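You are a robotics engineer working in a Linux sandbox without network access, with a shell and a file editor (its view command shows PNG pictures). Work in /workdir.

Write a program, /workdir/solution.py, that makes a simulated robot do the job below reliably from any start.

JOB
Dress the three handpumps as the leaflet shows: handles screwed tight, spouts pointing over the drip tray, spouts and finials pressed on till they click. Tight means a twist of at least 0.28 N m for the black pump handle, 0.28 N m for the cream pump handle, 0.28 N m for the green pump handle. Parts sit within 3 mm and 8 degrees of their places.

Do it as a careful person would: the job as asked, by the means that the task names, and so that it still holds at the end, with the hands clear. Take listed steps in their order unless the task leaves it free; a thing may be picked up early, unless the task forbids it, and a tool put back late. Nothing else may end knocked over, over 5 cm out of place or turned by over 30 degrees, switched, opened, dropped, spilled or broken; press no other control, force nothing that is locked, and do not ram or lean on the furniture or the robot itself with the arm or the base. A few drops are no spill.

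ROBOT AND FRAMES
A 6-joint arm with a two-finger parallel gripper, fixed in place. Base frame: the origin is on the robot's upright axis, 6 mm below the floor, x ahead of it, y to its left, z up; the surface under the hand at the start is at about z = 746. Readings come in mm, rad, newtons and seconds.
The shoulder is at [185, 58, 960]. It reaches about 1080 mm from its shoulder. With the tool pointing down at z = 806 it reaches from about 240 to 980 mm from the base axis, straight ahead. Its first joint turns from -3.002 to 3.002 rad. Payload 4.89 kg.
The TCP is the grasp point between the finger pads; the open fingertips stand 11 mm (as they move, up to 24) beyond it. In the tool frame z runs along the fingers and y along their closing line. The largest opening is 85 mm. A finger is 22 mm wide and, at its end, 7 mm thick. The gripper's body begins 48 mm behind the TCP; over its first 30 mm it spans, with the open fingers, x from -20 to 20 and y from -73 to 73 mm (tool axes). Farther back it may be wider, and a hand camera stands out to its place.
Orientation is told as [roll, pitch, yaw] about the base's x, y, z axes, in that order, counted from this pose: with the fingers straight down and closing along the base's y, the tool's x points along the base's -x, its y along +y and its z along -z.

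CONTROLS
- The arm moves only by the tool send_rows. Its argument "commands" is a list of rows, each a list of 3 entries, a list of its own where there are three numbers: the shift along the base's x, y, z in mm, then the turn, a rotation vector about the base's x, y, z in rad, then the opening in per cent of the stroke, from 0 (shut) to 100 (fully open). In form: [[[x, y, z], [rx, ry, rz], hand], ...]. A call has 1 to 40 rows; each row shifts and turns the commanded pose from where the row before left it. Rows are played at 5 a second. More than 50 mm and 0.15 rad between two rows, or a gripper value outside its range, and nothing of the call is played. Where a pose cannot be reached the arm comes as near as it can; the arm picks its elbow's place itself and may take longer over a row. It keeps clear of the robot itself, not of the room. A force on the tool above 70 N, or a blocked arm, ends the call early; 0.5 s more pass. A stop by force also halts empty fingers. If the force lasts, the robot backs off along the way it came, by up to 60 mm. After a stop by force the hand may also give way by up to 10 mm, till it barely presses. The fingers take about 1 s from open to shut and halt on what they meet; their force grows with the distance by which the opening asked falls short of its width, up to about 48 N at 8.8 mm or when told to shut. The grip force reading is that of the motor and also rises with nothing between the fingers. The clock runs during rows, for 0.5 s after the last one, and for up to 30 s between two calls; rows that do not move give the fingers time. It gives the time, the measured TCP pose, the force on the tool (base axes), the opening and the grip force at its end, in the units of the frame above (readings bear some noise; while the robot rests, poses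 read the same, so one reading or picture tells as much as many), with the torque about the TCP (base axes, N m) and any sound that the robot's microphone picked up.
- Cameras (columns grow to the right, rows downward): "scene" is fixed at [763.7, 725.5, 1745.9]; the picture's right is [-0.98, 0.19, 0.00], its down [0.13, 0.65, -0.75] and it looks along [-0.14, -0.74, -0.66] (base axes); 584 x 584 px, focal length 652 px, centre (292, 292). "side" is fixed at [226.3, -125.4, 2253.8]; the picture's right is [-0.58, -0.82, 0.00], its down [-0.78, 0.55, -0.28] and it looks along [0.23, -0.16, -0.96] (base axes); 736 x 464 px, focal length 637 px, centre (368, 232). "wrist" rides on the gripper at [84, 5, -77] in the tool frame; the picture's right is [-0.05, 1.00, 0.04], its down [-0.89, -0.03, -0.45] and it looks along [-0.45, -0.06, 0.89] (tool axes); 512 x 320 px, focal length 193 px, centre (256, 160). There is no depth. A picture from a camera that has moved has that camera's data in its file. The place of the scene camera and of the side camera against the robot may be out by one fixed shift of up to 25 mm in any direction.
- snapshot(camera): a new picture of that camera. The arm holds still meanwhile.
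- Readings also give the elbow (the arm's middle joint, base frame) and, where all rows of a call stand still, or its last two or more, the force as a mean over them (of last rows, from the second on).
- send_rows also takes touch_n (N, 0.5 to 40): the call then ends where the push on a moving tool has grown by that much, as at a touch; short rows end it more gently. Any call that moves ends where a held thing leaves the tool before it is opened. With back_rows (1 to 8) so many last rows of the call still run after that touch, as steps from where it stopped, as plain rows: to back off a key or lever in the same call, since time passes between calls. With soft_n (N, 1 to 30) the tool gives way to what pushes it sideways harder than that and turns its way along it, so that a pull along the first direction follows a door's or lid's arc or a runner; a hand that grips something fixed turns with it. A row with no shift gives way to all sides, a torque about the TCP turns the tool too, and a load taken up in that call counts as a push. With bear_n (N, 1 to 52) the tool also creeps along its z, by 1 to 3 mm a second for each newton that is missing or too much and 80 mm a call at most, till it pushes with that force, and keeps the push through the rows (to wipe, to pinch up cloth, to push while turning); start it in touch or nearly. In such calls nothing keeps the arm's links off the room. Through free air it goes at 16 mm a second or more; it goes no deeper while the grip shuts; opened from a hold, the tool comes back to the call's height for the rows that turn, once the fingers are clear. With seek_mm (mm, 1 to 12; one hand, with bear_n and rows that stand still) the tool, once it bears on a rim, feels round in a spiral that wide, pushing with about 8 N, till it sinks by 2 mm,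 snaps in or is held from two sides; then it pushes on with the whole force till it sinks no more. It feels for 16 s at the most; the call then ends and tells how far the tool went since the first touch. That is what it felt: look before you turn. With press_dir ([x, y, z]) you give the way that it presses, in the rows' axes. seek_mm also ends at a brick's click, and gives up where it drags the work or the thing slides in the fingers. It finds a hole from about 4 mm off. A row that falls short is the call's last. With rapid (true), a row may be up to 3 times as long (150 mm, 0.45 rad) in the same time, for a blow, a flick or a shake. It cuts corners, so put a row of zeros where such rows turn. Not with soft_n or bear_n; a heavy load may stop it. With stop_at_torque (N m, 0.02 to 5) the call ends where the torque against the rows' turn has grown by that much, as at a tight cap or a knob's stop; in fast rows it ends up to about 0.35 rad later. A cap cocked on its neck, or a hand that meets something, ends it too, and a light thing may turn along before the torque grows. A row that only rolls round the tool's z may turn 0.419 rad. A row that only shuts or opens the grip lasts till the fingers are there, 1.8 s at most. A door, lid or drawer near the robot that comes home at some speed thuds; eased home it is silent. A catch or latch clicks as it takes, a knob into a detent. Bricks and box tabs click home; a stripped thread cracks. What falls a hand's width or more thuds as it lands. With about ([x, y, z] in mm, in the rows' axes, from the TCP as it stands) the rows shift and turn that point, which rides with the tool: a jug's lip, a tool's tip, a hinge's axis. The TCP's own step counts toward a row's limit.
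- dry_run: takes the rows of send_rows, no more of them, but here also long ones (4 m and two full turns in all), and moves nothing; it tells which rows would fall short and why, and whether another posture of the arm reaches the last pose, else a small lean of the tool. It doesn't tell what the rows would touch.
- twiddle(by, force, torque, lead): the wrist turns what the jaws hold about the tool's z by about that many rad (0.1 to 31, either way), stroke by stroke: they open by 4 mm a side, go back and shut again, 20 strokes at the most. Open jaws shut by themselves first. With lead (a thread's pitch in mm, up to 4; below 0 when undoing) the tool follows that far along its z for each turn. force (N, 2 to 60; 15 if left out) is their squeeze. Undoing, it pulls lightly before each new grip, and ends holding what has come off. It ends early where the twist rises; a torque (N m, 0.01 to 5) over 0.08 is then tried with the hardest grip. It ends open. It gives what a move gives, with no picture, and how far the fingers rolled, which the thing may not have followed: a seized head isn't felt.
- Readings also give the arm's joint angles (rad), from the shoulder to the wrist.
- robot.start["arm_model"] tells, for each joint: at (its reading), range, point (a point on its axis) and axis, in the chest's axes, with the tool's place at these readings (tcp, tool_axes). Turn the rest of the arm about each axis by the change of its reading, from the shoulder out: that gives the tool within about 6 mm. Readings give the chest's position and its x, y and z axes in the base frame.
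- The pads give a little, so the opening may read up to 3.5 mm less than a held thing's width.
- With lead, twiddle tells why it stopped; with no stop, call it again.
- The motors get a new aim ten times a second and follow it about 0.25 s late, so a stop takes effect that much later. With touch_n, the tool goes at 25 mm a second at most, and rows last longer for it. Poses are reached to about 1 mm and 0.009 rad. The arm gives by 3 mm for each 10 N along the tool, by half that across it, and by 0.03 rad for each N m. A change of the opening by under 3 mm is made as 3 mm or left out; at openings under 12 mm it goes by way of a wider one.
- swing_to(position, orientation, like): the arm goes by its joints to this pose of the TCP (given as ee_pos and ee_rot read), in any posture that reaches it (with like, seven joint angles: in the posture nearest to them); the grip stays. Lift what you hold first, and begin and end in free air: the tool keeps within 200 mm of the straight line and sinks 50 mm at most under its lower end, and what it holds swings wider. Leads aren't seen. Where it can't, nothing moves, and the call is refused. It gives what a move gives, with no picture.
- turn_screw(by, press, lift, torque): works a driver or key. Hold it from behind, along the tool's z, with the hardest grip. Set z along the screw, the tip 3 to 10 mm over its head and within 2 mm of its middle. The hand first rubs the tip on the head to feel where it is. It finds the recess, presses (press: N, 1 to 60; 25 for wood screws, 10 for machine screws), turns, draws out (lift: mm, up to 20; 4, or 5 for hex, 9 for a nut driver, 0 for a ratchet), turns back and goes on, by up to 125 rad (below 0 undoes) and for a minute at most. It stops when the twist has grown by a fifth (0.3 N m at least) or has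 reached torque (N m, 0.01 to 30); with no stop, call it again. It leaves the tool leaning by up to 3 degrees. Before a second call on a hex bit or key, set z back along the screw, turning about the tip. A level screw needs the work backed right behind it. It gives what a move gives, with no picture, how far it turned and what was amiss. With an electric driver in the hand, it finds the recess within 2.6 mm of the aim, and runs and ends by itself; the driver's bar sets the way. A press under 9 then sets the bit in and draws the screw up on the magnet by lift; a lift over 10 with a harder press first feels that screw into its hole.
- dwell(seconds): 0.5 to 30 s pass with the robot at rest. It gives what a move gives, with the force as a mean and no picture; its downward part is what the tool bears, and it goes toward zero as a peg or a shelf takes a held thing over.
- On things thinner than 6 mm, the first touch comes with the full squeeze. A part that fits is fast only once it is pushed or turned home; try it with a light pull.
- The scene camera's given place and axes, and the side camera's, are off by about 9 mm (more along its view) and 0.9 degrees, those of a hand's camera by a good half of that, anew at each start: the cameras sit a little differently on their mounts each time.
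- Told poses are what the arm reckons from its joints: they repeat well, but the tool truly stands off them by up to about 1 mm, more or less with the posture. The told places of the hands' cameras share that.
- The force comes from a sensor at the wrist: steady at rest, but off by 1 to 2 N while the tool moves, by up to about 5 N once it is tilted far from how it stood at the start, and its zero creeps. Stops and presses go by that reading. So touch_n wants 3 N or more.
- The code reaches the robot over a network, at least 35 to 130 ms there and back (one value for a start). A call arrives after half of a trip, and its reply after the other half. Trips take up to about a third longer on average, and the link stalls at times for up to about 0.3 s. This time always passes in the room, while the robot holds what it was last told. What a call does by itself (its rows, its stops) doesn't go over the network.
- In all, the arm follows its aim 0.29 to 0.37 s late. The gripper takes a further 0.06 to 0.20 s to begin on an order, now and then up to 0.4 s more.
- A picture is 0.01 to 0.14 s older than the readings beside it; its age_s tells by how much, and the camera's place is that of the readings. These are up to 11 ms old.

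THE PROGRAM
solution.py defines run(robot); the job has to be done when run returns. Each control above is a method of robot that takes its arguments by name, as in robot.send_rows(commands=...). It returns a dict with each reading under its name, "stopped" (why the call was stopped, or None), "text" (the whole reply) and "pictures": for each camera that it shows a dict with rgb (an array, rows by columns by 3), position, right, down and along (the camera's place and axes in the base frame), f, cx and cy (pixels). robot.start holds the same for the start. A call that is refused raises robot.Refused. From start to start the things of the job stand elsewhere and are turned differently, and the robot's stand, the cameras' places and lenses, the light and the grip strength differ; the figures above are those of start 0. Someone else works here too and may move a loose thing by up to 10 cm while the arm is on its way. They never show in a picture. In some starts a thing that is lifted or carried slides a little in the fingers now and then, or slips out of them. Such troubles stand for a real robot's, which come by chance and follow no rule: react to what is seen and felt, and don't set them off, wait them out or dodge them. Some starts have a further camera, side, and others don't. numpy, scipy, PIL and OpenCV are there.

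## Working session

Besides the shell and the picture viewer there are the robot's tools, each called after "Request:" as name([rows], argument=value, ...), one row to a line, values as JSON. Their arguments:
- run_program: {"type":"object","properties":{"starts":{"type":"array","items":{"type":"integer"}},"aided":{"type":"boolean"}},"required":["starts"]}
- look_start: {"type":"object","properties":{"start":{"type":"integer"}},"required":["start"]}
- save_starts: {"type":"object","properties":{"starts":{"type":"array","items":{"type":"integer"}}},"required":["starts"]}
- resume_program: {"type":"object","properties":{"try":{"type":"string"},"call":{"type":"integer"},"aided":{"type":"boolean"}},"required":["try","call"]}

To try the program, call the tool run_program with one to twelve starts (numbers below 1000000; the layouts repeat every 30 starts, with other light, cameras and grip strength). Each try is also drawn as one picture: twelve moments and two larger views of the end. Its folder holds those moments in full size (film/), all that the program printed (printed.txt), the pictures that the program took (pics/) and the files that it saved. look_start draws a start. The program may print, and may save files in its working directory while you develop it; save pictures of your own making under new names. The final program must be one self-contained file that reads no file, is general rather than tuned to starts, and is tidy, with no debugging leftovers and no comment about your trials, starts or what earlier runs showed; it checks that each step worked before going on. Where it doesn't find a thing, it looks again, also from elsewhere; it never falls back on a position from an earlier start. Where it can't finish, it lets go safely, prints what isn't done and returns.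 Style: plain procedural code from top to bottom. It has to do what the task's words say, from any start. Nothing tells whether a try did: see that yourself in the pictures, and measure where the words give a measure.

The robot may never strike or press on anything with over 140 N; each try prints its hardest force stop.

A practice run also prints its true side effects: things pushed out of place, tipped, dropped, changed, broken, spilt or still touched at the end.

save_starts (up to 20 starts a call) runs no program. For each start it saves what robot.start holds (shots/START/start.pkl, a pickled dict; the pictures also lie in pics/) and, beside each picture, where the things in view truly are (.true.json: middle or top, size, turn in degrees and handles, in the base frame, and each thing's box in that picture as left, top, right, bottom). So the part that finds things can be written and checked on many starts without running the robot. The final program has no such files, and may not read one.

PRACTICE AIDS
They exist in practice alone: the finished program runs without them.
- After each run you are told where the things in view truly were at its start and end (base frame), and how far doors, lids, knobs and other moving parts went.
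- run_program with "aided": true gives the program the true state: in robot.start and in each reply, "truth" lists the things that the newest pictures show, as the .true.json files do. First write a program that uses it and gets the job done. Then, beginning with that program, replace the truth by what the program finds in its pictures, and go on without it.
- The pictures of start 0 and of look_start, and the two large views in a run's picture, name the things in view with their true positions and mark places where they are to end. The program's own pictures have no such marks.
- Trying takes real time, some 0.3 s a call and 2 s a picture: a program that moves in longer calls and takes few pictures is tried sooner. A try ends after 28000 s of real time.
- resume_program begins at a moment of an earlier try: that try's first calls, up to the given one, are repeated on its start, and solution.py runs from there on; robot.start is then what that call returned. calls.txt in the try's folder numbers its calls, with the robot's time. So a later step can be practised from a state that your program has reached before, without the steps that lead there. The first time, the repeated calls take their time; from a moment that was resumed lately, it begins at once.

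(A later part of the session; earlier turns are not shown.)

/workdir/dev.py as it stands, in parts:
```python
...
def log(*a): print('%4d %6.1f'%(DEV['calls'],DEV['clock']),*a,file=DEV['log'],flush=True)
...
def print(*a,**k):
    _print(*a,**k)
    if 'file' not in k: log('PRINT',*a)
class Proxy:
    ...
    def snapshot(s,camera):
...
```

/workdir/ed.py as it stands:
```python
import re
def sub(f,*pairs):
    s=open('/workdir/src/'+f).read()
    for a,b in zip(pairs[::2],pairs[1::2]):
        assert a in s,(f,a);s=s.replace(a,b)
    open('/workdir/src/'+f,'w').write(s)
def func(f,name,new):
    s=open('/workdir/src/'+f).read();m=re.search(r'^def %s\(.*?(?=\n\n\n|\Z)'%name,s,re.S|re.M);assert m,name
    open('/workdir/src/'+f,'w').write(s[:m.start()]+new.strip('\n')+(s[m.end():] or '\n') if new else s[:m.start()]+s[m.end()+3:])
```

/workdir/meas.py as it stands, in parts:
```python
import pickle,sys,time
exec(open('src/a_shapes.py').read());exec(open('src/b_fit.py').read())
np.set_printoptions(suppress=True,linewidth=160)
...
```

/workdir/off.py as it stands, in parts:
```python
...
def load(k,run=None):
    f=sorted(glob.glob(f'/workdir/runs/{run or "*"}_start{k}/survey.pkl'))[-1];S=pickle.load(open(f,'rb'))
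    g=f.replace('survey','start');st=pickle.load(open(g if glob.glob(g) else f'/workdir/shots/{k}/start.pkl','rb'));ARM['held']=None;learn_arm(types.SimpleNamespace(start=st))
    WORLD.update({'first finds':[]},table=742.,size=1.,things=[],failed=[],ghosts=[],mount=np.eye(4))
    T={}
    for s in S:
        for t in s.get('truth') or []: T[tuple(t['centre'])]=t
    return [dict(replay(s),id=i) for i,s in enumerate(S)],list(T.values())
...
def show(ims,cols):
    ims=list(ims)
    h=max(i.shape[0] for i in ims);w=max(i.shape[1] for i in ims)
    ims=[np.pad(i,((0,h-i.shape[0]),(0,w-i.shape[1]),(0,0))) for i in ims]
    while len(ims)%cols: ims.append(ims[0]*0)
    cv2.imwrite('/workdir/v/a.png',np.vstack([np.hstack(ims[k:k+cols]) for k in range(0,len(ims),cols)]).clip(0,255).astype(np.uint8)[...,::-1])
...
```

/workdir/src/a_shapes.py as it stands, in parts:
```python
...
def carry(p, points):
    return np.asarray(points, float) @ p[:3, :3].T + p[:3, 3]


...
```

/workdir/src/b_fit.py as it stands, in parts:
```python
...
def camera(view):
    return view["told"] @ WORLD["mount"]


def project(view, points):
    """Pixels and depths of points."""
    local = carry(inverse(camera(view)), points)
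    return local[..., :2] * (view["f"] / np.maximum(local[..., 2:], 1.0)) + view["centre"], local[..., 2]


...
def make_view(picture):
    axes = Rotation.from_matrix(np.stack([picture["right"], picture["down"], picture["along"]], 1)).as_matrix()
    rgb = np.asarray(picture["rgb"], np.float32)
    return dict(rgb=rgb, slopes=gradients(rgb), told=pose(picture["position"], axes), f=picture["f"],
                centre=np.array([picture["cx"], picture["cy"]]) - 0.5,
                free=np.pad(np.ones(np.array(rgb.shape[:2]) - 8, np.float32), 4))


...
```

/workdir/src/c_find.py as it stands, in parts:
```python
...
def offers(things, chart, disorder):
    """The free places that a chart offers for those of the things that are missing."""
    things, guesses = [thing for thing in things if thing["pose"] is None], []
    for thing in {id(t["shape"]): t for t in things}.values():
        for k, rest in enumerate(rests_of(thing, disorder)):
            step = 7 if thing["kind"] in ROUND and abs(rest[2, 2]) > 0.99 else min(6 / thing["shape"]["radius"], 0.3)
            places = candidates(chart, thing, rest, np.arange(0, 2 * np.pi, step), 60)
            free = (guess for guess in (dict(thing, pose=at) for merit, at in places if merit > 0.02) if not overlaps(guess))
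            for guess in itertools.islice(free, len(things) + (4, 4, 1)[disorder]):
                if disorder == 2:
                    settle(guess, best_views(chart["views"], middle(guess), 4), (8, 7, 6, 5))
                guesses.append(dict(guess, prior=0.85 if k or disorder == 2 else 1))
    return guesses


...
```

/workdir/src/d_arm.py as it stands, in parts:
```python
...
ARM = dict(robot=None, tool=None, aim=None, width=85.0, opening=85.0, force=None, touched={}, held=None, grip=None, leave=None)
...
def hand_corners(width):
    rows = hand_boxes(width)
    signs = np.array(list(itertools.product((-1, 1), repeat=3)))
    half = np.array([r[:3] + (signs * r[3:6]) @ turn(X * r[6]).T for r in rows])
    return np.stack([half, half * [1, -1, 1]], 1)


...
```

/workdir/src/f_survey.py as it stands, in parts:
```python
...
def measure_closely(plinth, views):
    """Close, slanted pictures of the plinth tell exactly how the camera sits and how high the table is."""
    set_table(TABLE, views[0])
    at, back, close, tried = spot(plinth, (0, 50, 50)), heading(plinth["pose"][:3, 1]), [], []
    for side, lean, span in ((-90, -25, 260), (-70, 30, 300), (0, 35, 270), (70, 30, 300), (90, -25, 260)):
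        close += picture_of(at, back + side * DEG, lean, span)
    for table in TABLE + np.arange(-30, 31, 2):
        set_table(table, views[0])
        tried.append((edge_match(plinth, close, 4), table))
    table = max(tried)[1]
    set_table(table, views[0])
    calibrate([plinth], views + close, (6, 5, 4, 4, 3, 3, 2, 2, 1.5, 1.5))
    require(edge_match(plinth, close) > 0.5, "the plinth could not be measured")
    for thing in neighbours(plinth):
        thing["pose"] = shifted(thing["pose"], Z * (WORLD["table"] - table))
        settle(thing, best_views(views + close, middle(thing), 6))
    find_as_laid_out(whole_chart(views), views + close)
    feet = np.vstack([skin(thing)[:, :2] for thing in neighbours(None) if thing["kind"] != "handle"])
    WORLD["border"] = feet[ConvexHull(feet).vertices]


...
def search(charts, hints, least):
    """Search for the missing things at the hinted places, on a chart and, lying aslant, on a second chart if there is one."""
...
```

View /workdir/v/a.png

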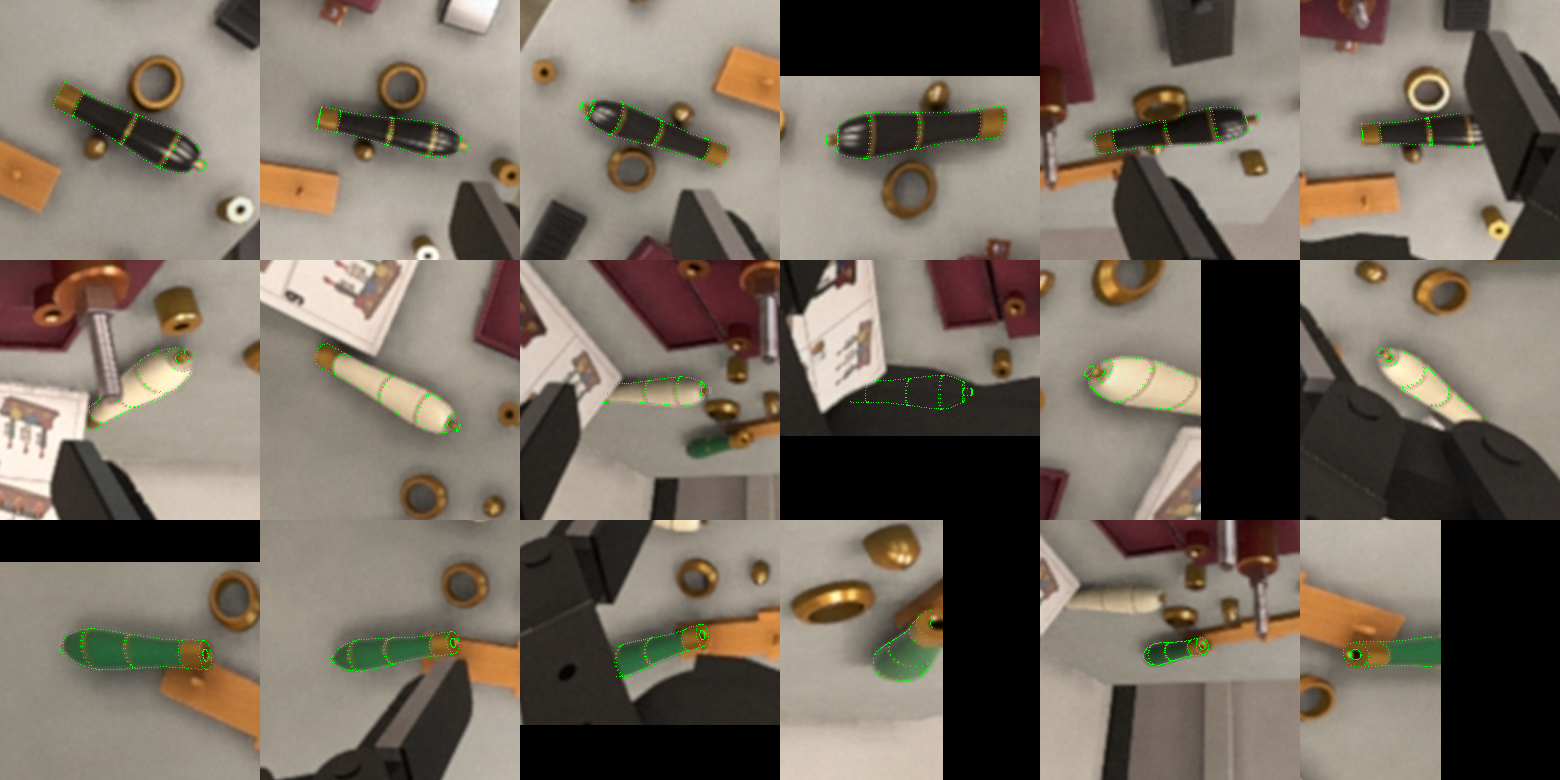

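```bash
cd /workdir && export OMP_NUM_THREADS=1 OPENBLAS_NUM_THREADS=1; cat > t36.py <<'E'
from off import *
V,T=load(85);ims=[]
for v in V[12:16]:
    im=v['rgb'].copy();im[v['free']==0,0]+=70;ims.append(im)
show(ims,2)
E
python3 t36.py; cat src/e_travel.py; sed -n 1,200p src/d_arm.py
```

```text
# ---------------------------------------------------------------- travelling over the table

def cells(points):
    return tuple(np.clip(points[:, :2] / 5 + 260, 0, 519).astype(int).T)


def scenery(things):
    """The things' surface points, and a map of the heights at which they are safely passed over."""
    cloud = np.vstack([np.zeros((0, 3))] + [skin(thing) for thing in things])
    relief = np.full((520, 520), WORLD["table"] + 65)
    np.maximum.at(relief, cells(cloud), cloud[:, 2])
    return dict(cloud=cloud, relief=25 + cv2.dilate(relief, cv2.getStructuringElement(cv2.MORPH_ELLIPSE, (13, 13))))


def hand_points(width):
    """Points on the hand and the wrist, in the tool frame."""
    corners = hand_corners(width).reshape(-1, 8, 3)
    wrist = lathe(None, [(39, -98)])[1][::3]
    return np.vstack([*corners, *(corners[:, [0, 1, 4, 5]] + corners[:, [2, 3, 6, 7]]) / 2, wrist])


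def overhead(tool, points, scene):
    """The pose raised till the arm, and these points that ride with the tool, clear everything below them."""
    for _ in range(2):
        links = posture(tool)[2]
        spine = np.vstack([np.linspace(a, b, n) for a, b, n in zip(links, links[1:], (3, 3, 4, 9, 4))])
        body = np.vstack([carry(tool, points)] + [spine + 45 * side - 60 * Z for side in (X, -X, Y, -Y)])
        tool = shifted(tool, Z * max((scene["relief"][cells(body)] - body[:, 2]).max(), 0))
    return tool


def flight(start, target, points, scene):
    """A way over everything to above the target, by a detour if need be; None if it is out of reach."""
    if not reachable(overhead(target, points, scene), 0):
        return None
    a, b = (at_height(p, min(start[2, 3], target[2, 3])) for p in (start, target))
    outs, ins = ([[]] + [[at_radius(turned(p, Z * swing, ARM["base"]), radius)] for swing in (0, 0.25, -0.25, 0.5, -0.5)
                         for radius in (640, 480, 800)] for p in (a, b))
    for i, k in sorted(itertools.product(range(len(outs)), repeat=2), key=lambda pair: sum(pair) + 2 * min(pair)):
        stops = [a, *outs[i], *ins[k], b]
        poses = [a] + [p for leg in zip(stops, stops[1:]) for p in route(*leg, 32)]
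        needs = np.array([start[2, 3]] + [overhead(p, points, scene)[2, 3] for p in poses[1:-1] + [target]])
        ridge = np.minimum(np.maximum.accumulate(needs), np.maximum.accumulate(needs[::-1])[::-1])
        apart = np.abs(np.subtract.outer(np.arange(len(poses)), np.arange(len(poses))))
        poses = [at_height(p, h) for p, h in zip(poses, (ridge - 34 * np.maximum(apart - 1, 0)).max(1))]
        if all(reachable(p, 0) for p in poses):
            return route(start, poses[0], 30) + poses + route(poses[-1], at_height(target, needs[-1]), 30)
    return None


def travel(target, opening):
    """Bring the hand and its load above the target; the fingers go to this opening on the way. Tells whether there is a way."""
    points = [hand_points(ARM["width"]), hand_points(opening)]
    if ARM["held"] is not None:
        points.append(carry(inverse(ARM["tool"]), thinned(skin(ARM["held"]), 300)))
    points, scene = np.vstack(points), scenery(neighbours(ARM["held"]))
    start = overhead(ARM["aim"], points, scene)
    while not reachable(start, 0) and start[2, 3] > ARM["aim"][2, 3]:
        start = shifted(start, -5 * Z)
    stopped = start[2, 3] > ARM["aim"][2, 3] + 5 and play(route(ARM["aim"], start, 25))
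    poses = None if stopped else flight(ARM["aim"], target, points, scene)
    if poses:
        ARM["opening"] = opening
        stopped = play(poses + poses[-1:] * 4)
        ARM["aim"] = ARM["tool"]
    require(not stopped, f"the arm did not get through ({stopped})")
    return poses is not None


def picture_of(at, facing, lean, span):
    """Look at a place from this side, lean and distance. Gives a list of one picture, or of none if that is out of reach."""
    tool = hand_pose((0, 0, 0), facing, lean * DEG)
    tool = shifted(tool, at - carry(tool @ ARM["camera"], span * unit(Z - 0.15 * Y)))
    return [snap()] if travel(at_radius(tool, np.clip(radius_of(tool[:3, 3]), 380, 760)), 85) else []


# ---------------------------------------------------------------- the arm and the hand

ARM = dict(robot=None, tool=None, aim=None, width=85.0, opening=85.0, force=None, touched={}, held=None, grip=None, leave=None)


def require(condition, trouble):
    if not condition:
        raise RuntimeError(trouble)


def learn_arm(robot):
    model, chest = robot.start["arm_model"], np.array(robot.start["chest position"])
    p, side = np.array(model["point"]), np.array(model["axis"][1])
    flat = p - np.outer(p @ side, side)
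    ARM.update(robot=robot, base=chest + p[0], side=(p[5] - p[0]) @ side, limits=np.delete(model["range"], 2, 0),
               upper=np.linalg.norm(flat[3] - flat[1]), fore=np.linalg.norm(flat[4] - flat[3]),
               crank=abs((p[6] - p[5]) @ model["axis"][5]), hand=(model["tcp"] - p[5]) @ model["axis"][6])
    note(robot.start)
    ARM["camera"] = inverse(ARM["tool"]) @ make_view(robot.start["pictures"]["wrist"])["told"]


def radius_of(points):
    return np.linalg.norm(points[..., :2] - ARM["base"][:2], axis=-1)


def posture(tool):
    """The joint angles for a pose, how much more the arm could stretch, and points from the flange to the elbow."""
    z = tool[:3, 2]
    wrist = tool[:3, 3] - ARM["hand"] * z - ARM["base"]
    pan = heading(wrist) - np.arcsin(min(ARM["side"] / np.hypot(wrist[0], wrist[1]), 1))
    out, side = np.array([np.cos(pan), np.sin(pan), 0]), np.array([-np.sin(pan), np.cos(pan), 0])
    crank = unit(Z * (z @ out) - out * z[2])
    end = wrist - ARM["crank"] * crank
    a, b, span = ARM["upper"], ARM["fore"], np.hypot(end @ out, end[2])
    bend = np.arccos(np.clip((span ** 2 - a ** 2 - b ** 2) / (2 * a * b), -1, 1))
    lift = np.arctan2(end @ out, end[2]) - np.arctan2(b * np.sin(bend), a + b * np.cos(bend))
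    angles = np.array([pan, lift, bend, lift + bend + np.arctan2(crank[2], crank @ out), np.arccos(np.clip(z @ side, -1, 1)),
                       np.arctan2(crank @ tool[:3, 1], -crank @ tool[:3, 0])])
    elbow = a * (np.sin(lift) * out + np.cos(lift) * Z)
    links = [wrist + 92 * z, wrist, end - 15 * crank, end - (ARM["side"] - 7) * side, elbow + 7 * side, elbow + 140 * side]
    return angles, a + b - span, ARM["base"] + links


def reachable(tool, spare=1.0):
    """Whether the arm gets to a pose, with this share of the usual margins to its limits and to its own body."""
    angles, stretch, links = posture(tool)
    margins = np.r_[angles - ARM["limits"][:, 0], ARM["limits"][:, 1] - angles, 1.97 - abs(angles[0]), angles[3] - 0.4,
                    1.32 - abs(angles[4] - np.pi / 2), stretch / 100, (radius_of(links[1]) - 220) / 200]
    return margins.min() > 0.02 + 0.08 * spare


def fingertip(width):
    """How far the fingertips stand beyond the TCP."""
    return 24 - 13.2 * (max(width - 8, 0) / 77) ** 2.4


def hand_boxes(width):
    """The half of the hand at y > 0: rows of middle, half sizes and turn about x, in the tool frame."""
    h, tip = width / 2, fingertip(width)
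    rows = [(0, h + 3.5, tip - 19, 11, 3.5, 19, 0), (0, h + 10, tip - 22, 7.5, 3, 16, 0)]
    joints = np.array([(13, -77), (h + 6.5, tip - 44), (h + 25, tip - 46), (min(55 + h / 3, 62), -62 - 0.56 * h)])
    for a, b, half in zip(joints, joints[1:], (19.5, 14, 14)):
        rows.append((0, *(a + b) / 2, half, np.linalg.norm(b - a) / 2 + 5, 6.5, heading(b - a)))
    return np.array(rows + [(0, 0, -75, 16, 19, 26.5, 0), (0, 0, -85, 22, 50, 16, 0), (-42, 0, -103, 12, 20, 19, 0),
                            (83, 0, -96, 18, 16, 20, 0), (52, 0, -115, 16, 7, 12, 0)])


def hand_corners(width):
    rows = hand_boxes(width)
    signs = np.array(list(itertools.product((-1, 1), repeat=3)))
    half = np.array([r[:3] + (signs * r[3:6]) @ turn(X * r[6]).T for r in rows])
    return np.stack([half, half * [1, -1, 1]], 1)


def arm_gap(tool, cloud):
    """The gap between the arm's links and the points or the table."""
    links, gaps = posture(tool)[2], []
    for a, b, thick in zip(links, links[1:], (51, 57, 57, 74, 85)):
        high = cloud[cloud[:, 2] > min(a[2], b[2]) - thick - 10]
        t = np.clip((high - a) @ (b - a) / ((b - a) @ (b - a)), 0, 1)
        gaps.append(np.linalg.norm(high - a - np.outer(t, b - a), axis=1).min(initial=min(a[2], b[2]) - WORLD["table"]) - thick)
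    return min(gaps)


def hand_gaps(tool, width, cloud):
    """The gap between each box of the hand and the points; the last entry is that of the wrist and the arm."""
    local = (cloud - tool[:3, 3]) @ tool[:3, :3]
    wrist = np.hypot(np.maximum(np.hypot(local[:, 0], local[:, 1]) - 39, 0), np.maximum(np.abs(local[:, 2] + 200) - 102, 0)).min(initial=99)
    x, y, z = local[(np.abs(local - [22, 0, -50]) < [115, 110, 115]).all(1)].astype(np.float32).T
    cx, cy, cz, hx, hy, hz, a = hand_boxes(width).astype(np.float32).T[..., None]
    y, z = np.abs(y) - cy, z - cz
    dx, dy, dz = np.abs(x - cx) - hx, np.abs(y * np.cos(a) + z * np.sin(a)) - hy, np.abs(z * np.cos(a) - y * np.sin(a)) - hz
    gaps = (np.sqrt(np.maximum(dx, 0) ** 2 + np.maximum(dy, 0) ** 2 + np.maximum(dz, 0) ** 2)
            + np.minimum(np.maximum(np.maximum(dx, dy), dz), 0))
    return np.append(gaps.min(1, initial=35), min(wrist, arm_gap(tool, cloud)))


def hand_pose(at, facing, lean=0.0):
    """The tool pointing down, its camera looking toward a heading, and the fingers leaning that way."""
    return pose(at, turn(Z * facing) @ turn(-Y * lean) @ np.diag([-1.0, 1.0, -1.0]))


def note(reply):
    """Take in the readings of a reply."""
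    tool = pose(reply["ee_pos"], Rotation.from_euler("xyz", reply["ee_rot"]).as_matrix() @ np.diag([-1.0, 1.0, -1.0]))
    ARM.update(tool=tool, aim=tool, width=reply["grip_width"], force=np.array(reply["ft_force"]))
    if any(sound in str(reply.get("heard")) for sound in ("snap", "click")):
        ARM["touched"]["clicked"] = True
    if ARM["held"] is not None:
        ARM["held"]["pose"] = tool @ ARM["grip"]
        if "left the tool" in str(reply["stopped"]) or ARM["width"] < max(ARM["held"]["gripped"] - 12, 1):
            thing, ARM["held"] = ARM["held"], None
            raise RuntimeError(f"the {name(thing)} slipped out of the fingers")
    return reply


def route(a, b, step=45):
    """Poses from a to b, one for each row, that go round the robot and keep the last joint within its range."""
    roll_a, roll_b = posture(a)[0][5], posture(b)[0][5]
    count = int(distance(a, b) / step) + 1
    while True:
        poses = [a]
        for t in np.arange(1, count + 1) / count:
            blend = a + t * (b - a)
            z = unit(blend[:3, 2])
            x = unit(np.cross(poses[-1][:3, 1], z))
            p = at_radius(pose(blend[:3, 3], np.stack([x, np.cross(z, x), z], 1)), radius_of(a[:3, 3]) * (1 - t) + radius_of(b[:3, 3]) * t)
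            poses.append(rolled(p, roll_a + t * (roll_b - roll_a) - posture(p)[0][5]))
        excess = max(max(distance(p, q) / step, np.linalg.norm(turn_between(p, q)) / 0.145) for p, q in zip(poses, poses[1:]))
        if excess <= 1 or count > 200:
            return poses[1:]
        count = int(count * excess) + 1


def at_radius(p, radius):
    return shifted(p, (p[:3, 3] - ARM["base"]) * [1, 1, 0] * (radius / radius_of(p[:3, 3]) - 1))


def play(poses, **options):
    """Send the tool through the poses. Gives the reason if it was stopped."""
    for k in range(0, len(poses), 40):
        chain = [ARM["aim"]] + poses[k:k + 40]
        rows = [[(q[:3, 3] - p[:3, 3]).round(3).tolist(), turn_between(p, q).round(5).tolist(), float(min(ARM["opening"] / 0.85, 100))]
                for p, q in zip(chain, chain[1:])]
        reply = note(ARM["robot"].send_rows(commands=rows, **options))
        if reply["stopped"] or "bear_n" in options:
            return reply["stopped"]
        leant = "leant on" in reply["text"] and chain[-1][2, 3] < chain[0][2, 3] - 1
        if not leant and distance(ARM["tool"], chain[-1]) > 6 + 0.6 * np.linalg.norm(ARM["force"]):
            return "fell short"
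        ARM["aim"] = chain[-1]
        if leant:
            return "the arm touched something"
    return None


def move(target, step, **options):
    return play(route(ARM["aim"], target, step) + [target] * (1 if step < 20 else 4), **options)


def trim(target):
    """In free air, take out what is left between the measured pose and the target."""
    for _ in range(2):
        ARM["aim"] = ARM["tool"]
        if np.hypot(*(ARM["tool"] - target)[:2, 3]) > 0.6 or distance(ARM["tool"], target) > 1:
            move(target, 5, touch_n=6)


def jaws(opening):
    ARM["opening"] = opening
    play([ARM["aim"]] * 2)


def weight():
    """The weight that the wrist feels at rest."""
    return -note(ARM["robot"].dwell(seconds=0.5))["ft_force"][2]


def snap():
    """A picture from the hand's camera, with the fingers masked."""
    view = make_view(ARM["robot"].snapshot(camera="wrist")["pictures"]["wrist"])
    mask = np.zeros(view["free"].shape, np.uint8)
    for corners in hand_corners(ARM["width"])[:5].reshape(-1, 8, 3):
        pixels = project(view, carry(ARM["tool"], corners))[0]
        cv2.fillConvexPoly(mask, cv2.convexHull(pixels.round().astype(np.int32)), 1)
    view["free"][cv2.dilate(mask, np.ones((7, 7))) > 0] = 0
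    return view
```

View /workdir/v/a.png

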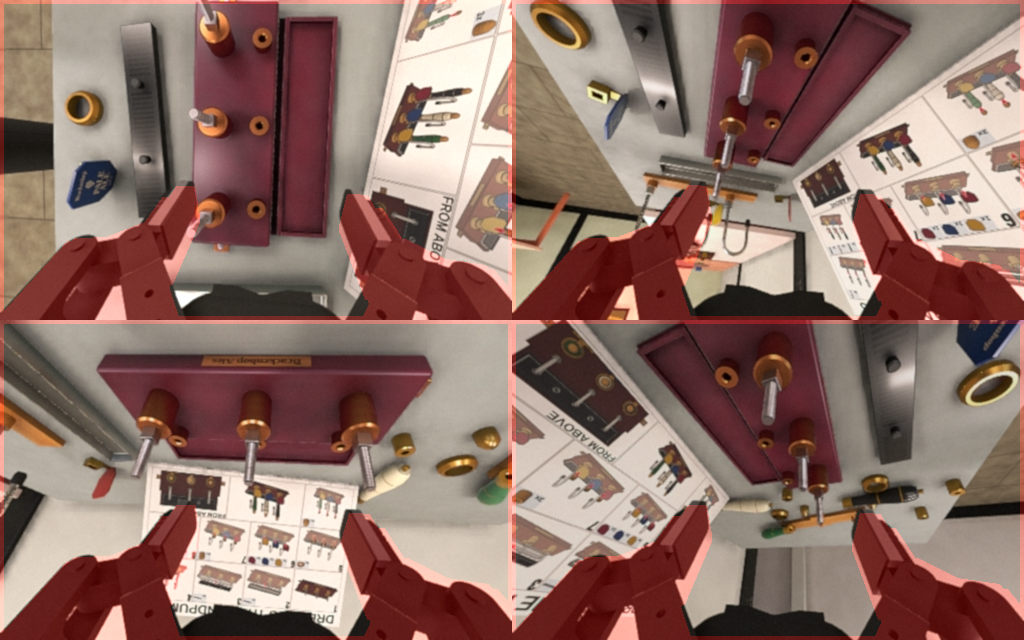

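```bash
cd /workdir && export OMP_NUM_THREADS=1 OPENBLAS_NUM_THREADS=1; cat > t.py <<'E'
from ed import *
sub('d_arm.py','hand_corners(ARM["width"])[:5]','hand_corners(ARM["width"])[:6]','with the fingers masked','with the fingers and the palm masked')
sub('c_find.py','prior=0.85 if k or disorder == 2 else 1','prior=0.85 if k and disorder or disorder == 2 else 1')
E
PYTHONPATH=. python3 t.py; cat > t36.py <<'E'
from off import *
ims=[]
for k in (85,81,79,89,88,90):
    V,T=load(k);v=V[14]
    im=v['rgb'].copy();im[v['free']==0,0]+=70;ims.append(im)
show(ims,3)
E
python3 t36.py
(python3 t32.py 0 2 > v/s0.txt 2>&1 &) ; cat t30.py; cat sl2.py
```

```text
import re,glob,numpy as np,collections
np.set_printoptions(precision=2,suppress=True,linewidth=200)
S=collections.defaultdict(list);bad=[]
for f in sorted(glob.glob('runs/0[23][0-9]_*/log.txt')):
    if int(f[5:8])<29: continue
    prev=None
    for l in open(f):
        if 'PLAN' in l: prev=None
        m=re.match(r' *(\d+) +\S+ (check|stayed|inhand) (.*?) moved.* edge (\S+) paint (\S+) (?:TRUE-est\(tool\) \[(.*?)\])?',l)
        if not m: continue
        k=m[3].split()[-1];s=float(m[4])*(.6+.4*float(m[5]));e=np.linalg.norm([float(x) for x in m[6].split()]) if m[6] else None
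        tag=m[2]+('2' if prev and m[2]=='check' else '')
        if e is not None and e<(8 if k not in('spout','clip') else 99): S[tag,k].append((s,s/prev if prev else 1))
        elif s>.2 and s<.55 and k not in('spout','finial') and 'green' not in m[3]: bad.append((f[5:16],m[1],tag,m[3],round(s,2),e))
        if m[2]=='check': prev=s
for k in sorted(S):
    a=np.array(S[k]);print(k,len(a),np.sort(a[:,0])[:6],'med %.2f'%np.median(a[:,0]),np.sort(a[:,1])[:4] if k[0]=='check2' else '')
for b in bad: print(b)
"""true slides (from truth) versus alarms; first in-hand look of each carry"""
from off import *
import collections
for d in sorted(glob.glob('runs/'+sys.argv[1]+'/shots.pkl')):
    run=d.split('/')[1];S=open_run(run);N=sorted(S);e0=None;cnt=0;last=None
    for n,m in zip(N,N[1:]):
        s=S[n];st=s['state']
        if st['thing'] is None or st['tag'] not in('check','inhand'): continue
        WORLD.update(st['world']);a=st['things'][st['thing']];t={**make_thing(a['kind'],a['colour']),**a};q=true_of(t,s['truth'])
        if st['tag']=='check': q0=q;last=None;continue
        if q is None: continue
        cnt+=last is None
        tk=dict(t,pose=s['tool']@t['taken']);e=(q['centre']-middle(tk))@s['tool'][:3,:3];dt=(q.get('tilt') or 0)-np.arccos(min(1,tk['pose'][2,2]))/DEG
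        if (np.linalg.norm(e)>2.5 or abs(dt)>2.5) and (last is None or np.linalg.norm(e-last)>1.5): print(run[4:],n,name(t),'true-taken',e.round(1),'dtilt %.0f'%dt,'lean %.0f'%(np.arccos(-s['tool'][2,2])/DEG))
        last=e
    print(run,cnt,'carries')
```

View /workdir/v/a.png

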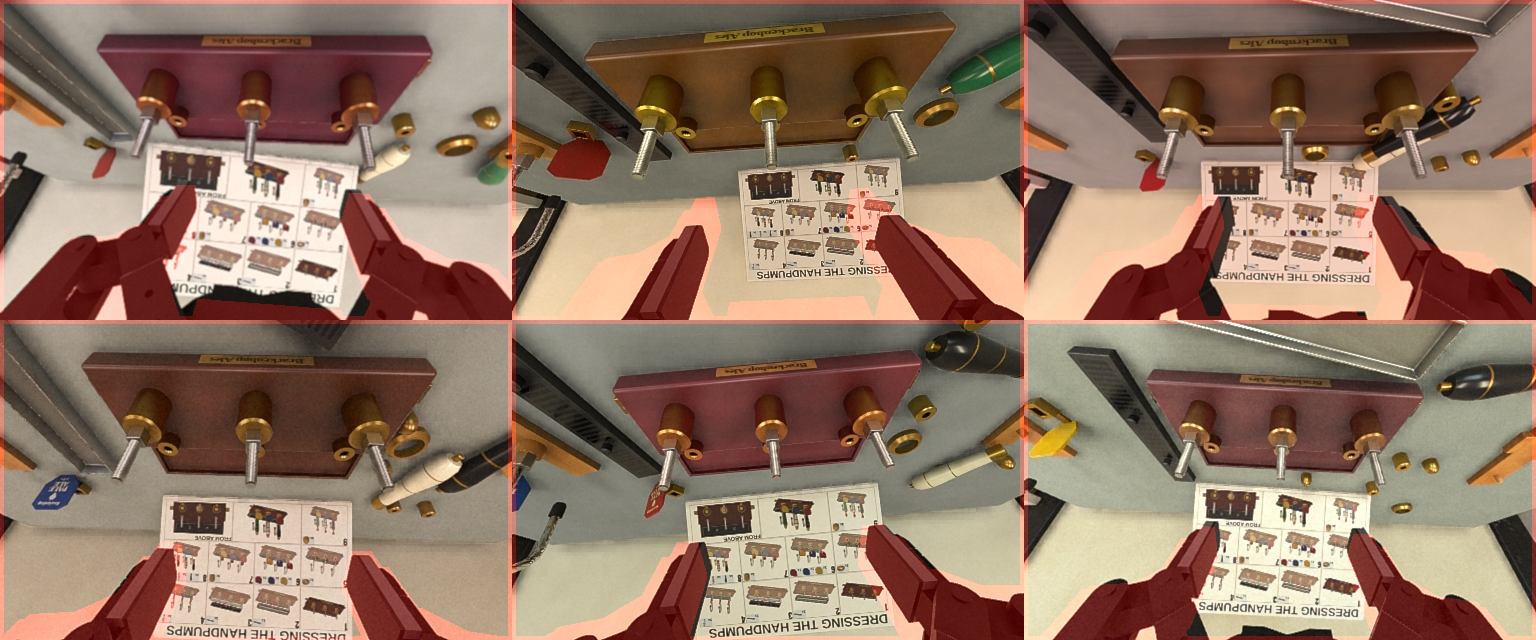

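```bash
cd /workdir && export OMP_NUM_THREADS=1 OPENBLAS_NUM_THREADS=1; pkill -f t32.py; cat > t.py <<'E'
from ed import *
func('d_arm.py','snap','''def mask_hand(view):
    """Mark the pixels of a picture that are free of the hand and of the picture's rim."""
    mask = np.pad(np.zeros(np.array(view["rgb"].shape[:2]) - 2, np.uint8), 1, constant_values=1)
    for pixels in project(view, view["hand"])[0]:
        cv2.fillConvexPoly(mask, cv2.convexHull(pixels.round().astype(np.int32)), 1)
    view["free"] = np.float32(1 - cv2.dilate(mask, np.ones((7, 7))))


def snap():
    """A picture from the hand's camera."""
    view = make_view(ARM["robot"].snapshot(camera="wrist")["pictures"]["wrist"])
    view["hand"] = carry(ARM["tool"], hand_corners(ARM["width"])[:6].reshape(-1, 8, 3))
    mask_hand(view)
    return view
''')
sub('b_fit.py','''centre=np.array([picture["cx"], picture["cy"]]) - 0.5,
                free=np.pad(np.ones(np.array(rgb.shape[:2]) - 8, np.float32), 4))''','''centre=np.array([picture["cx"], picture["cy"]]) - 0.5)''')
sub('f_survey.py','''"the plinth could not be measured")
''','''"the plinth could not be measured")
    for view in views + close:
        mask_hand(view)
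''')
E
PYTHONPATH=. python3 t.py; python3 t36.py && (python3 t32.py 0 1 > v/s0.txt 2>&1 &) ; 
python3 - <<'E'
import re,glob,numpy as np
# true slides in all dev runs: first inhand look where |true-est| large or SLID
for f in sorted(glob.glob('runs/0[34]*/log.txt')+glob.glob('runs/029*/log.txt')):
    n=0
    for l in open(f):
        if ' inhand ' in l:
            m=re.search(r'inhand (.*?) moved\(tool\) \[(.*?)\] \[(.*?)\] edge (\S+) paint (\S+) (?:TRUE-est\(tool\) \[(.*?)\])?',l)
            mv=np.array(m[2].split(),float);e=np.array(m[6].split(),float) if m[6] else np.zeros(3)
            if (np.linalg.norm(mv)>1 or np.linalg.norm(e)>4) and n<4: n+=1;print(f[5:16],l[:4],l[19:].replace('moved(tool)','').replace('TRUE-est(tool)','T').strip()[:120])
E
```

```text
029_start30  302 yellow clip  [-0.6 -0.   5.9] [ 0.  -0.5  0. ] edge 0.78 paint 0.79 T [ 0.5  0.3 -3.2] tilt 1/0 yaw -0
029_start39  115 tray  [0.  0.1 2.4] [-0.   0.1  0. ] edge 0.81 paint 0.71 T [ 1.1 -0.9 -2.3] tilt 0/0 yaw 180
029_start39  405 yellow clip  [ 1.  -0.1  9.2] [ 0.   3.7 -0. ] edge 0.60 paint 0.71 T [-0.8  0.1  5.2] tilt 0/4 yaw 1
029_start39  408 yellow clip  [0. 0. 0.] [0. 0. 0.] edge 0.61 paint 0.69 T [-1.  -0.1  5.4] tilt 4/0 yaw 1
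029_start39  410 yellow clip  [0. 0. 0.] [0. 0. 0.] edge 0.58 paint 0.70 T [-1.1 -0.1  4.7] tilt 4/0 yaw 1
029_start49   48 ferrule  [-0.3  0.1  5.9] [ 0.  -0.5  0. ] edge 0.82 paint 0.85 T [ 0.2  0.2 -1.4] tilt 1/0 yaw -82
029_start53   70 tray  [0.  0.  2.8] [-0. -0. -0.] edge 0.81 paint 0.60 T [-2.7 -0.5 -2. ] tilt 1/0 yaw -180
029_start71  116 tray  [-0.  -0.1  8.5] [0.  0.1 0. ] edge 0.81 paint 0.86 T [-2.   0.5 -3. ] tilt 1/0 yaw 180
029_start71  119 tray  [ 0.   0.3 -2.1] [-0.  -0.1  0. ] edge 0.85 paint 0.81 T [-1.1  0.2 -1.5] tilt 0/0 yaw 180
029_start71  121 tray  [-0.  -0.2  2.1] [ 0.   0.1 -0. ] edge 0.83 paint 0.83 T [-1.9  0.4 -3.3] tilt 1/0 yaw 180
029_start71  204 spout  [-3.1  0.   2.1] [ 0.   4.4 -0. ] edge 0.59 paint 0.74
029_start72  113 spout  [-3.7  0.   3.2] [-0.  6.  0.] edge 0.63 paint 0.71 T [ 2.7 -1.6 -5.1] tilt 1/6 yaw 1
029_start72  115 spout  [0. 0. 0.] [0. 0. 0.] edge 0.70 paint 0.69 T [ 2.6 -0.7 -5.7] tilt 6/0 yaw 2
029_start72  117 spout  [0. 0. 0.] [0. 0. 0.] edge 0.62 paint 0.65 T [ 2.5 -0.8 -5.2] tilt 5/0 yaw 2
029_start82  189 spout  [-3.  -0.   2.1] [ 0.   4.4 -0. ] edge 0.60 paint 0.74
030_start33   70 tray  [-0.   0.   2.7] [-0.   0.1  0. ] edge 0.75 paint 0.67 T [ 0.8 -0.2 -3.2] tilt 0/0 yaw -180
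030_start33   72 tray  [ 0.  -0.  -2.7] [ 0.  -0.1 -0. ] edge 0.67 paint 0.73 T [ 0.4 -0.3 -0.8] tilt 0/0 yaw -180
030_start33   74 tray  [-0.   0.1  2.7] [-0.   0.1  0. ] edge 0.81 paint 0.70 T [ 1.3 -0.6 -3.3] tilt 1/0 yaw 180
030_start33  117 spout  [3.5 0.1 4.5] [-0. -0.  0.] edge 0.63 paint 0.81 T [-0.4  0.2 -2.9] tilt 0/0 yaw -1
030_start34   59 tray  [-0.  -0.   2.5] [0.  0.1 0. ] edge 0.77 paint 0.88 T [-1.7  0.3 -2.3] tilt 1/0 yaw -180
030_start34  256 red clip  [0.1 0.  3.1] [0. 0. 0.] edge 0.76 paint 0.83 T [ 0.2 -0.3  0.3] tilt 1/0 yaw 0
030_start34  420 black handle  [1.6 0.  2.1] [-0.  -0.1  0. ] edge 0.82 paint 0.87 T [ 0.3 -0.1 -0.3] tilt 1/0 yaw -0
030_start37  207 spout  [1.2 0.  0. ] [-0.  -7.4  0. ] edge 0.61 paint 0.89
030_start37  222 spout  [-1.2 -0.  -0. ] [ 0.   7.4 -0. ] edge 0.63 paint 0.86
030_start38   78 tray  [-0.  -0.   2.8] [ 0.   0.1 -0. ] edge 0.86 paint 0.75 T [ 0.9  0.4 -2.9] tilt 0/0 yaw 180
030_start38  158 spout  [ 2.5  0.  -3.5] [-0.  -4.8  0. ] edge 0.67 paint 0.68
030_start43   44 black handle  [0.3 0.  1.8] [ 0.  -3.5  0. ] edge 0.84 paint 0.82 T [ 1.  -0.1  1.1] tilt 83/83 yaw -0
030_start43  334 red clip  [ 1.2 -0.1  9.1] [ 0.   3.7 -0. ] edge 0.61 paint 0.58 T [-0.4  0.2  5.5] tilt 0/4 yaw -0
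030_start43  337 red clip  [0. 0. 0.] [0. 0. 0.] edge 0.56 paint 0.57 T [-0.6 -0.1  5.5] tilt 4/0 yaw 0
030_start43  339 red clip  [0. 0. 0.] [0. 0. 0.] edge 0.58 paint 0.56 T [-0.4  0.2  5.5] tilt 4/0 yaw -0
030_start47   91 grid  [0. 0. 0.] [0. 0. 0.] edge 0.30 paint 0.66 T [-3.9  0.7 -2.1] tilt 1/0 yaw -4
030_start47   94 grid  [0. 0. 0.] [ 0. -0.  0.] edge 0.28 paint 0.66 T [-4.   0.3 -2.5] tilt 0/0 yaw -3
030_start47  194 spout  [9.2 0.1 1.2] [-0. -9.  0.] edge 0.44 paint 0.55
032_start47  178 spout  [2.9 0.  9.3] [ 0.   1.5 -0. ] edge 0.66 paint 0.83
033_start47  178 spout  [0.7 0.  3.8] [-0.   1.5  0. ] edge 0.68 paint 0.83
033_start47  181 spout  [ 0.8 -0.  -6.3] [ 0.  -4.5 -0. ] edge 0.60 paint 0.78
033_start47  186 spout  [-3.3 -0.   6.3] [-0.   7.5  0. ] edge 0.72 paint 0.63
033_start47  195 spout  [ 1.8  0.  -3.9] [-0.  -4.5  0. ] edge 0.69 paint 0.71
035_start31  375 yellow clip  [ 0.3 -0.   3.2] [ 0.   0.2 -0. ] edge 0.74 paint 0.76 T [-0.8  0.4  0.4] tilt 0/0 yaw -0
035_start36   46 green handle  [-0.3  0.   3.6] [-0.  -4.7  0. ] edge 0.82 paint 0.83
035_start36  177 spout  [0.1 0.  8. ] [-0.   6.2  0. ] edge 0.42 paint 0.70
035_start36  483 cream handle  [0. 0. 0.] [0. 0. 0.] edge 0.61 paint 0.71 T [-0.5  0.5  4.5] tilt 1/0 yaw -142
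035_start47   71 tray  [-0.1  0.1  6. ] [ 0.  -1.3  0. ] edge 0.76 paint 0.90 T [-1.5 -0.  -0.5] tilt 0/1 yaw 180
035_start47   76 tray  [ 0.1 -0.1 -6. ] [-0.   1.3 -0. ] edge 0.70 paint 0.81 T [-1.4  0.   5.3] tilt 1/2 yaw 180
035_start47   88 tray  [-0.  0. -0.] [-0.  0.  0.] edge 0.71 paint 0.87 T [-1.5 -0.   4.8] tilt 1/0 yaw 180
035_start47   96 tray  [0. 0. 0.] [0. 0. 0.] edge 0.66 paint 0.82 T [-1.2  0.5  4.5] tilt 0/0 yaw -180
035_start48   75 grid  [0. 0. 0.] [0. 0. 0.] edge 0.40 paint 0.95 T [ 4.1 -0.6 -1.3] tilt 0/0 yaw 2
035_start48   78 grid  [-0. -0. -0.] [-0.  0. -0.] edge 0.35 paint 0.95 T [ 3.8  0.  -2. ] tilt 0/0 yaw 2
035_start55  323 blue clip  [-0.2 -0.   5.9] [-0.  -0.2  0. ] edge 0.78 paint 0.82 T [ 0.4  0.4 -1. ] tilt 0/0 yaw 0
035_start55  345 yellow clip  [-1.6 -0.   8.9] [-0.   0.3 -0. ] edge 0.77 paint 0.78 T [ 0.9 -0.4 -2.1] tilt 2/0 yaw -0
036_start31  663 cream handle  [ 1.1  0.1 -0.8] [-0.   1.6  0. ] edge 0.66 paint 0.81 T [ 0.1 -0.4  1.6] tilt 0/1 yaw -0
037_start56   97 tray  [-0.  0.  0.] [-0. -0. -0.] edge 0.65 paint 0.85 T [-0.8 -0.   4.7] tilt 0/0 yaw -180
037_start56  339 red clip  [ 0.1 -0.1  6.1] [ 0.  0. -0.] edge 0.70 paint 0.75 T [ 0.6 -0.6  0.3] tilt 0/1 yaw -0
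037_start56  384 yellow clip  [ 1.8 -0.   5.9] [ 0.  -3.5 -0. ] edge 0.78 paint 0.77 T [ 0.5 -0.9 -2.2] tilt 2/4 yaw 0
037_start60  588 finial  [-1.1 -0.1  9.1] [0.  9.9 0. ] edge 0.66 paint 0.87
037_start60  591 finial  [ 2.   0.1 -3.2] [ -0. -10.  -0.] edge 0.75 paint 0.92
037_start64  326 yellow clip  [0.3 0.1 3.2] [-0.   0.3  0. ] edge 0.68 paint 0.73 T [0.1 0.3 0.5] tilt 0/0 yaw 0
038_start65  362 yellow clip  [0.7 0.  6.2] [ 0.  -3.5 -0. ] edge 0.79 paint 0.82 T [-0.3 -0.8 -0.6] tilt 1/3 yaw -0
038_start68   93 tray  [0.1 0.1 8.9] [-0.  0.  0.] edge 0.57 paint 0.55
038_start69  119 tray  [0.  0.1 2.7] [-0.  0.  0.] edge 0.76 paint 0.86 T [-0.8 -0.6 -1. ] tilt 0/0 yaw -180
038_start69  147 grid  [ 1.2 -0.   6.3] [-0.   1.1  0. ] edge 0.43 paint 0.96 T [-5.2  0.4 -7.4] tilt 1/1 yaw -4
038_start69  158 grid  [-1.2  0.  -6.3] [ 0.  -1.1 -0. ] edge 0.30 paint 0.95 T [-3.2  0.  -0.5] tilt 1/1 yaw -3
038_start69  371 red clip  [-0.9  0.   6. ] [ 0.   0.3 -0. ] edge 0.73 paint 0.86 T [ 1.1  0.5 -0.6] tilt 1/0 yaw 0
038_start74  448 black handle  [1.5 0.1 2. ] [-0.  -0.1  0. ] edge 0.82 paint 0.87 T [ 0.1  0.1 -1.4] tilt 1/0 yaw -0
038_start75  366 ferrule  [ 0.  -0.   3.1] [-0.  -0.2 -0. ] edge 0.73 paint 0.90 T [-1.2 -0.1  1.5] tilt 0/0 yaw -173
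038_start75  567 green handle  [-2.3  0.   1.7] [ 0.  -5.2  0. ] edge 0.80 paint 0.85
039_start68  235 grid  [0. 0. 0.] [0. 0. 0.] edge 0.38 paint 0.90 T [ 0.4 -0.6  6.2] tilt 4/0 yaw 0
039_start68  237 grid  [1.5 0.  9.1] [-0.   7.1  0. ] edge 0.38 paint 0.93 T [-0.9 -0.9 -3.1] tilt 5/7 yaw 0
040_start68  444 black handle  [-0.9  0.1  0.7] [-0.  -2.1  0. ] edge 0.82 paint 0.82 T [-0.4  0.   1. ] tilt 3/2 yaw 1
040_start77  148 spout  [ 3.9 -0.   1. ] [ 0.  -3.1 -0. ] edge 0.52 paint 0.84 T [-1.1  0.2  0.6] tilt 2/3 yaw -1
040_start77  380 yellow clip  [-0.2 -0.1  6.1] [ 0.  -0.2 -0. ] edge 0.72 paint 0.80 T [ 0.3 -0.1 -0.6] tilt 0/0 yaw 0
040_start77  679 green handle  [0.3 0.  2.4] [ 0.  -5.5  0. ] edge 0.71 paint 0.77
040_start86  130 tray  [0. 0. 0.] [0. 0. 0.] edge 0.62 paint 0.89 T [-0.2 -1.2  4.2] tilt 1/0 yaw -1
040_start86  132 tray  [0. 0. 0.] [0. 0. 0.] edge 0.66 paint 0.82 T [ 0.1 -0.9  4.2] tilt 1/0 yaw -1
040_start86  163 grid  [0. 0. 0.] [ 0. -0.  0.] edge 0.45 paint 0.96 T [-0.1 -0.3  4.1] tilt 2/0 yaw 180
040_start86  354 collar  [2.3 0.  2.9] [ 0.  -1.1 -0. ] edge 0.72 paint 0.77 T [0.7 0.3 0.6] tilt 3/1 yaw 105
041_start86  128 tray  [0. 0. 0.] [0. 0. 0.] edge 0.63 paint 0.87 T [-1.4 -0.2  4.5] tilt 1/0 yaw 180
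041_start86  131 tray  [0.  0.1 5.7] [-0.  0.  0.] edge 0.81 paint 0.85 T [-1.2 -1.4 -1.1] tilt 1/0 yaw 179
041_start88  136 spout  [0.6 0.  3.9] [-0.   1.6  0. ] edge 0.59 paint 0.75 T [-0.3  0.3 -1.2] tilt 3/2 yaw -0
041_start88  243 collar  [ 1.3 -0.   2.3] [-0.  -0.1  0. ] edge 0.76 paint 0.80 T [-0.4 -0.3 -1.6] tilt 3/0 yaw -104
041_start88  379 yellow clip  [0. 0. 0.] [0. 0. 0.] edge 0.35 paint 0.50 T [ 2.2  0.  21.9] tilt 0/0 yaw 1
041_start88  381 yellow clip  [ 0. -0.  0.] [ 0. -0. -0.] edge 0.33 paint 0.53 T [ 2.4 -0.2 22. ] tilt 0/0 yaw 1
041_start89   49 tray  [-0.1 -0.1  8.9] [-0.  0. -0.] edge 0.78 paint 0.91 T [-0.6 -0.8 -2.7] tilt 0/1 yaw -1
041_start89  147 spout  [0. 0. 0.] [0. 0. 0.] edge 0.30 paint 0.81 T [ 6.9 -0.6 22. ] tilt 4/0 yaw -3
041_start89  149 spout  [0. 0. 0.] [0. 0. 0.] edge 0.51 paint 0.68 T [ 7.2 -1.4 21.3] tilt 4/0 yaw -2
041_start89  159 spout  [0. 0. 0.] [0. 0. 0.] edge 0.55 paint 0.69 T [ 7.1 -1.4 19.8] tilt 2/0 yaw -2
```

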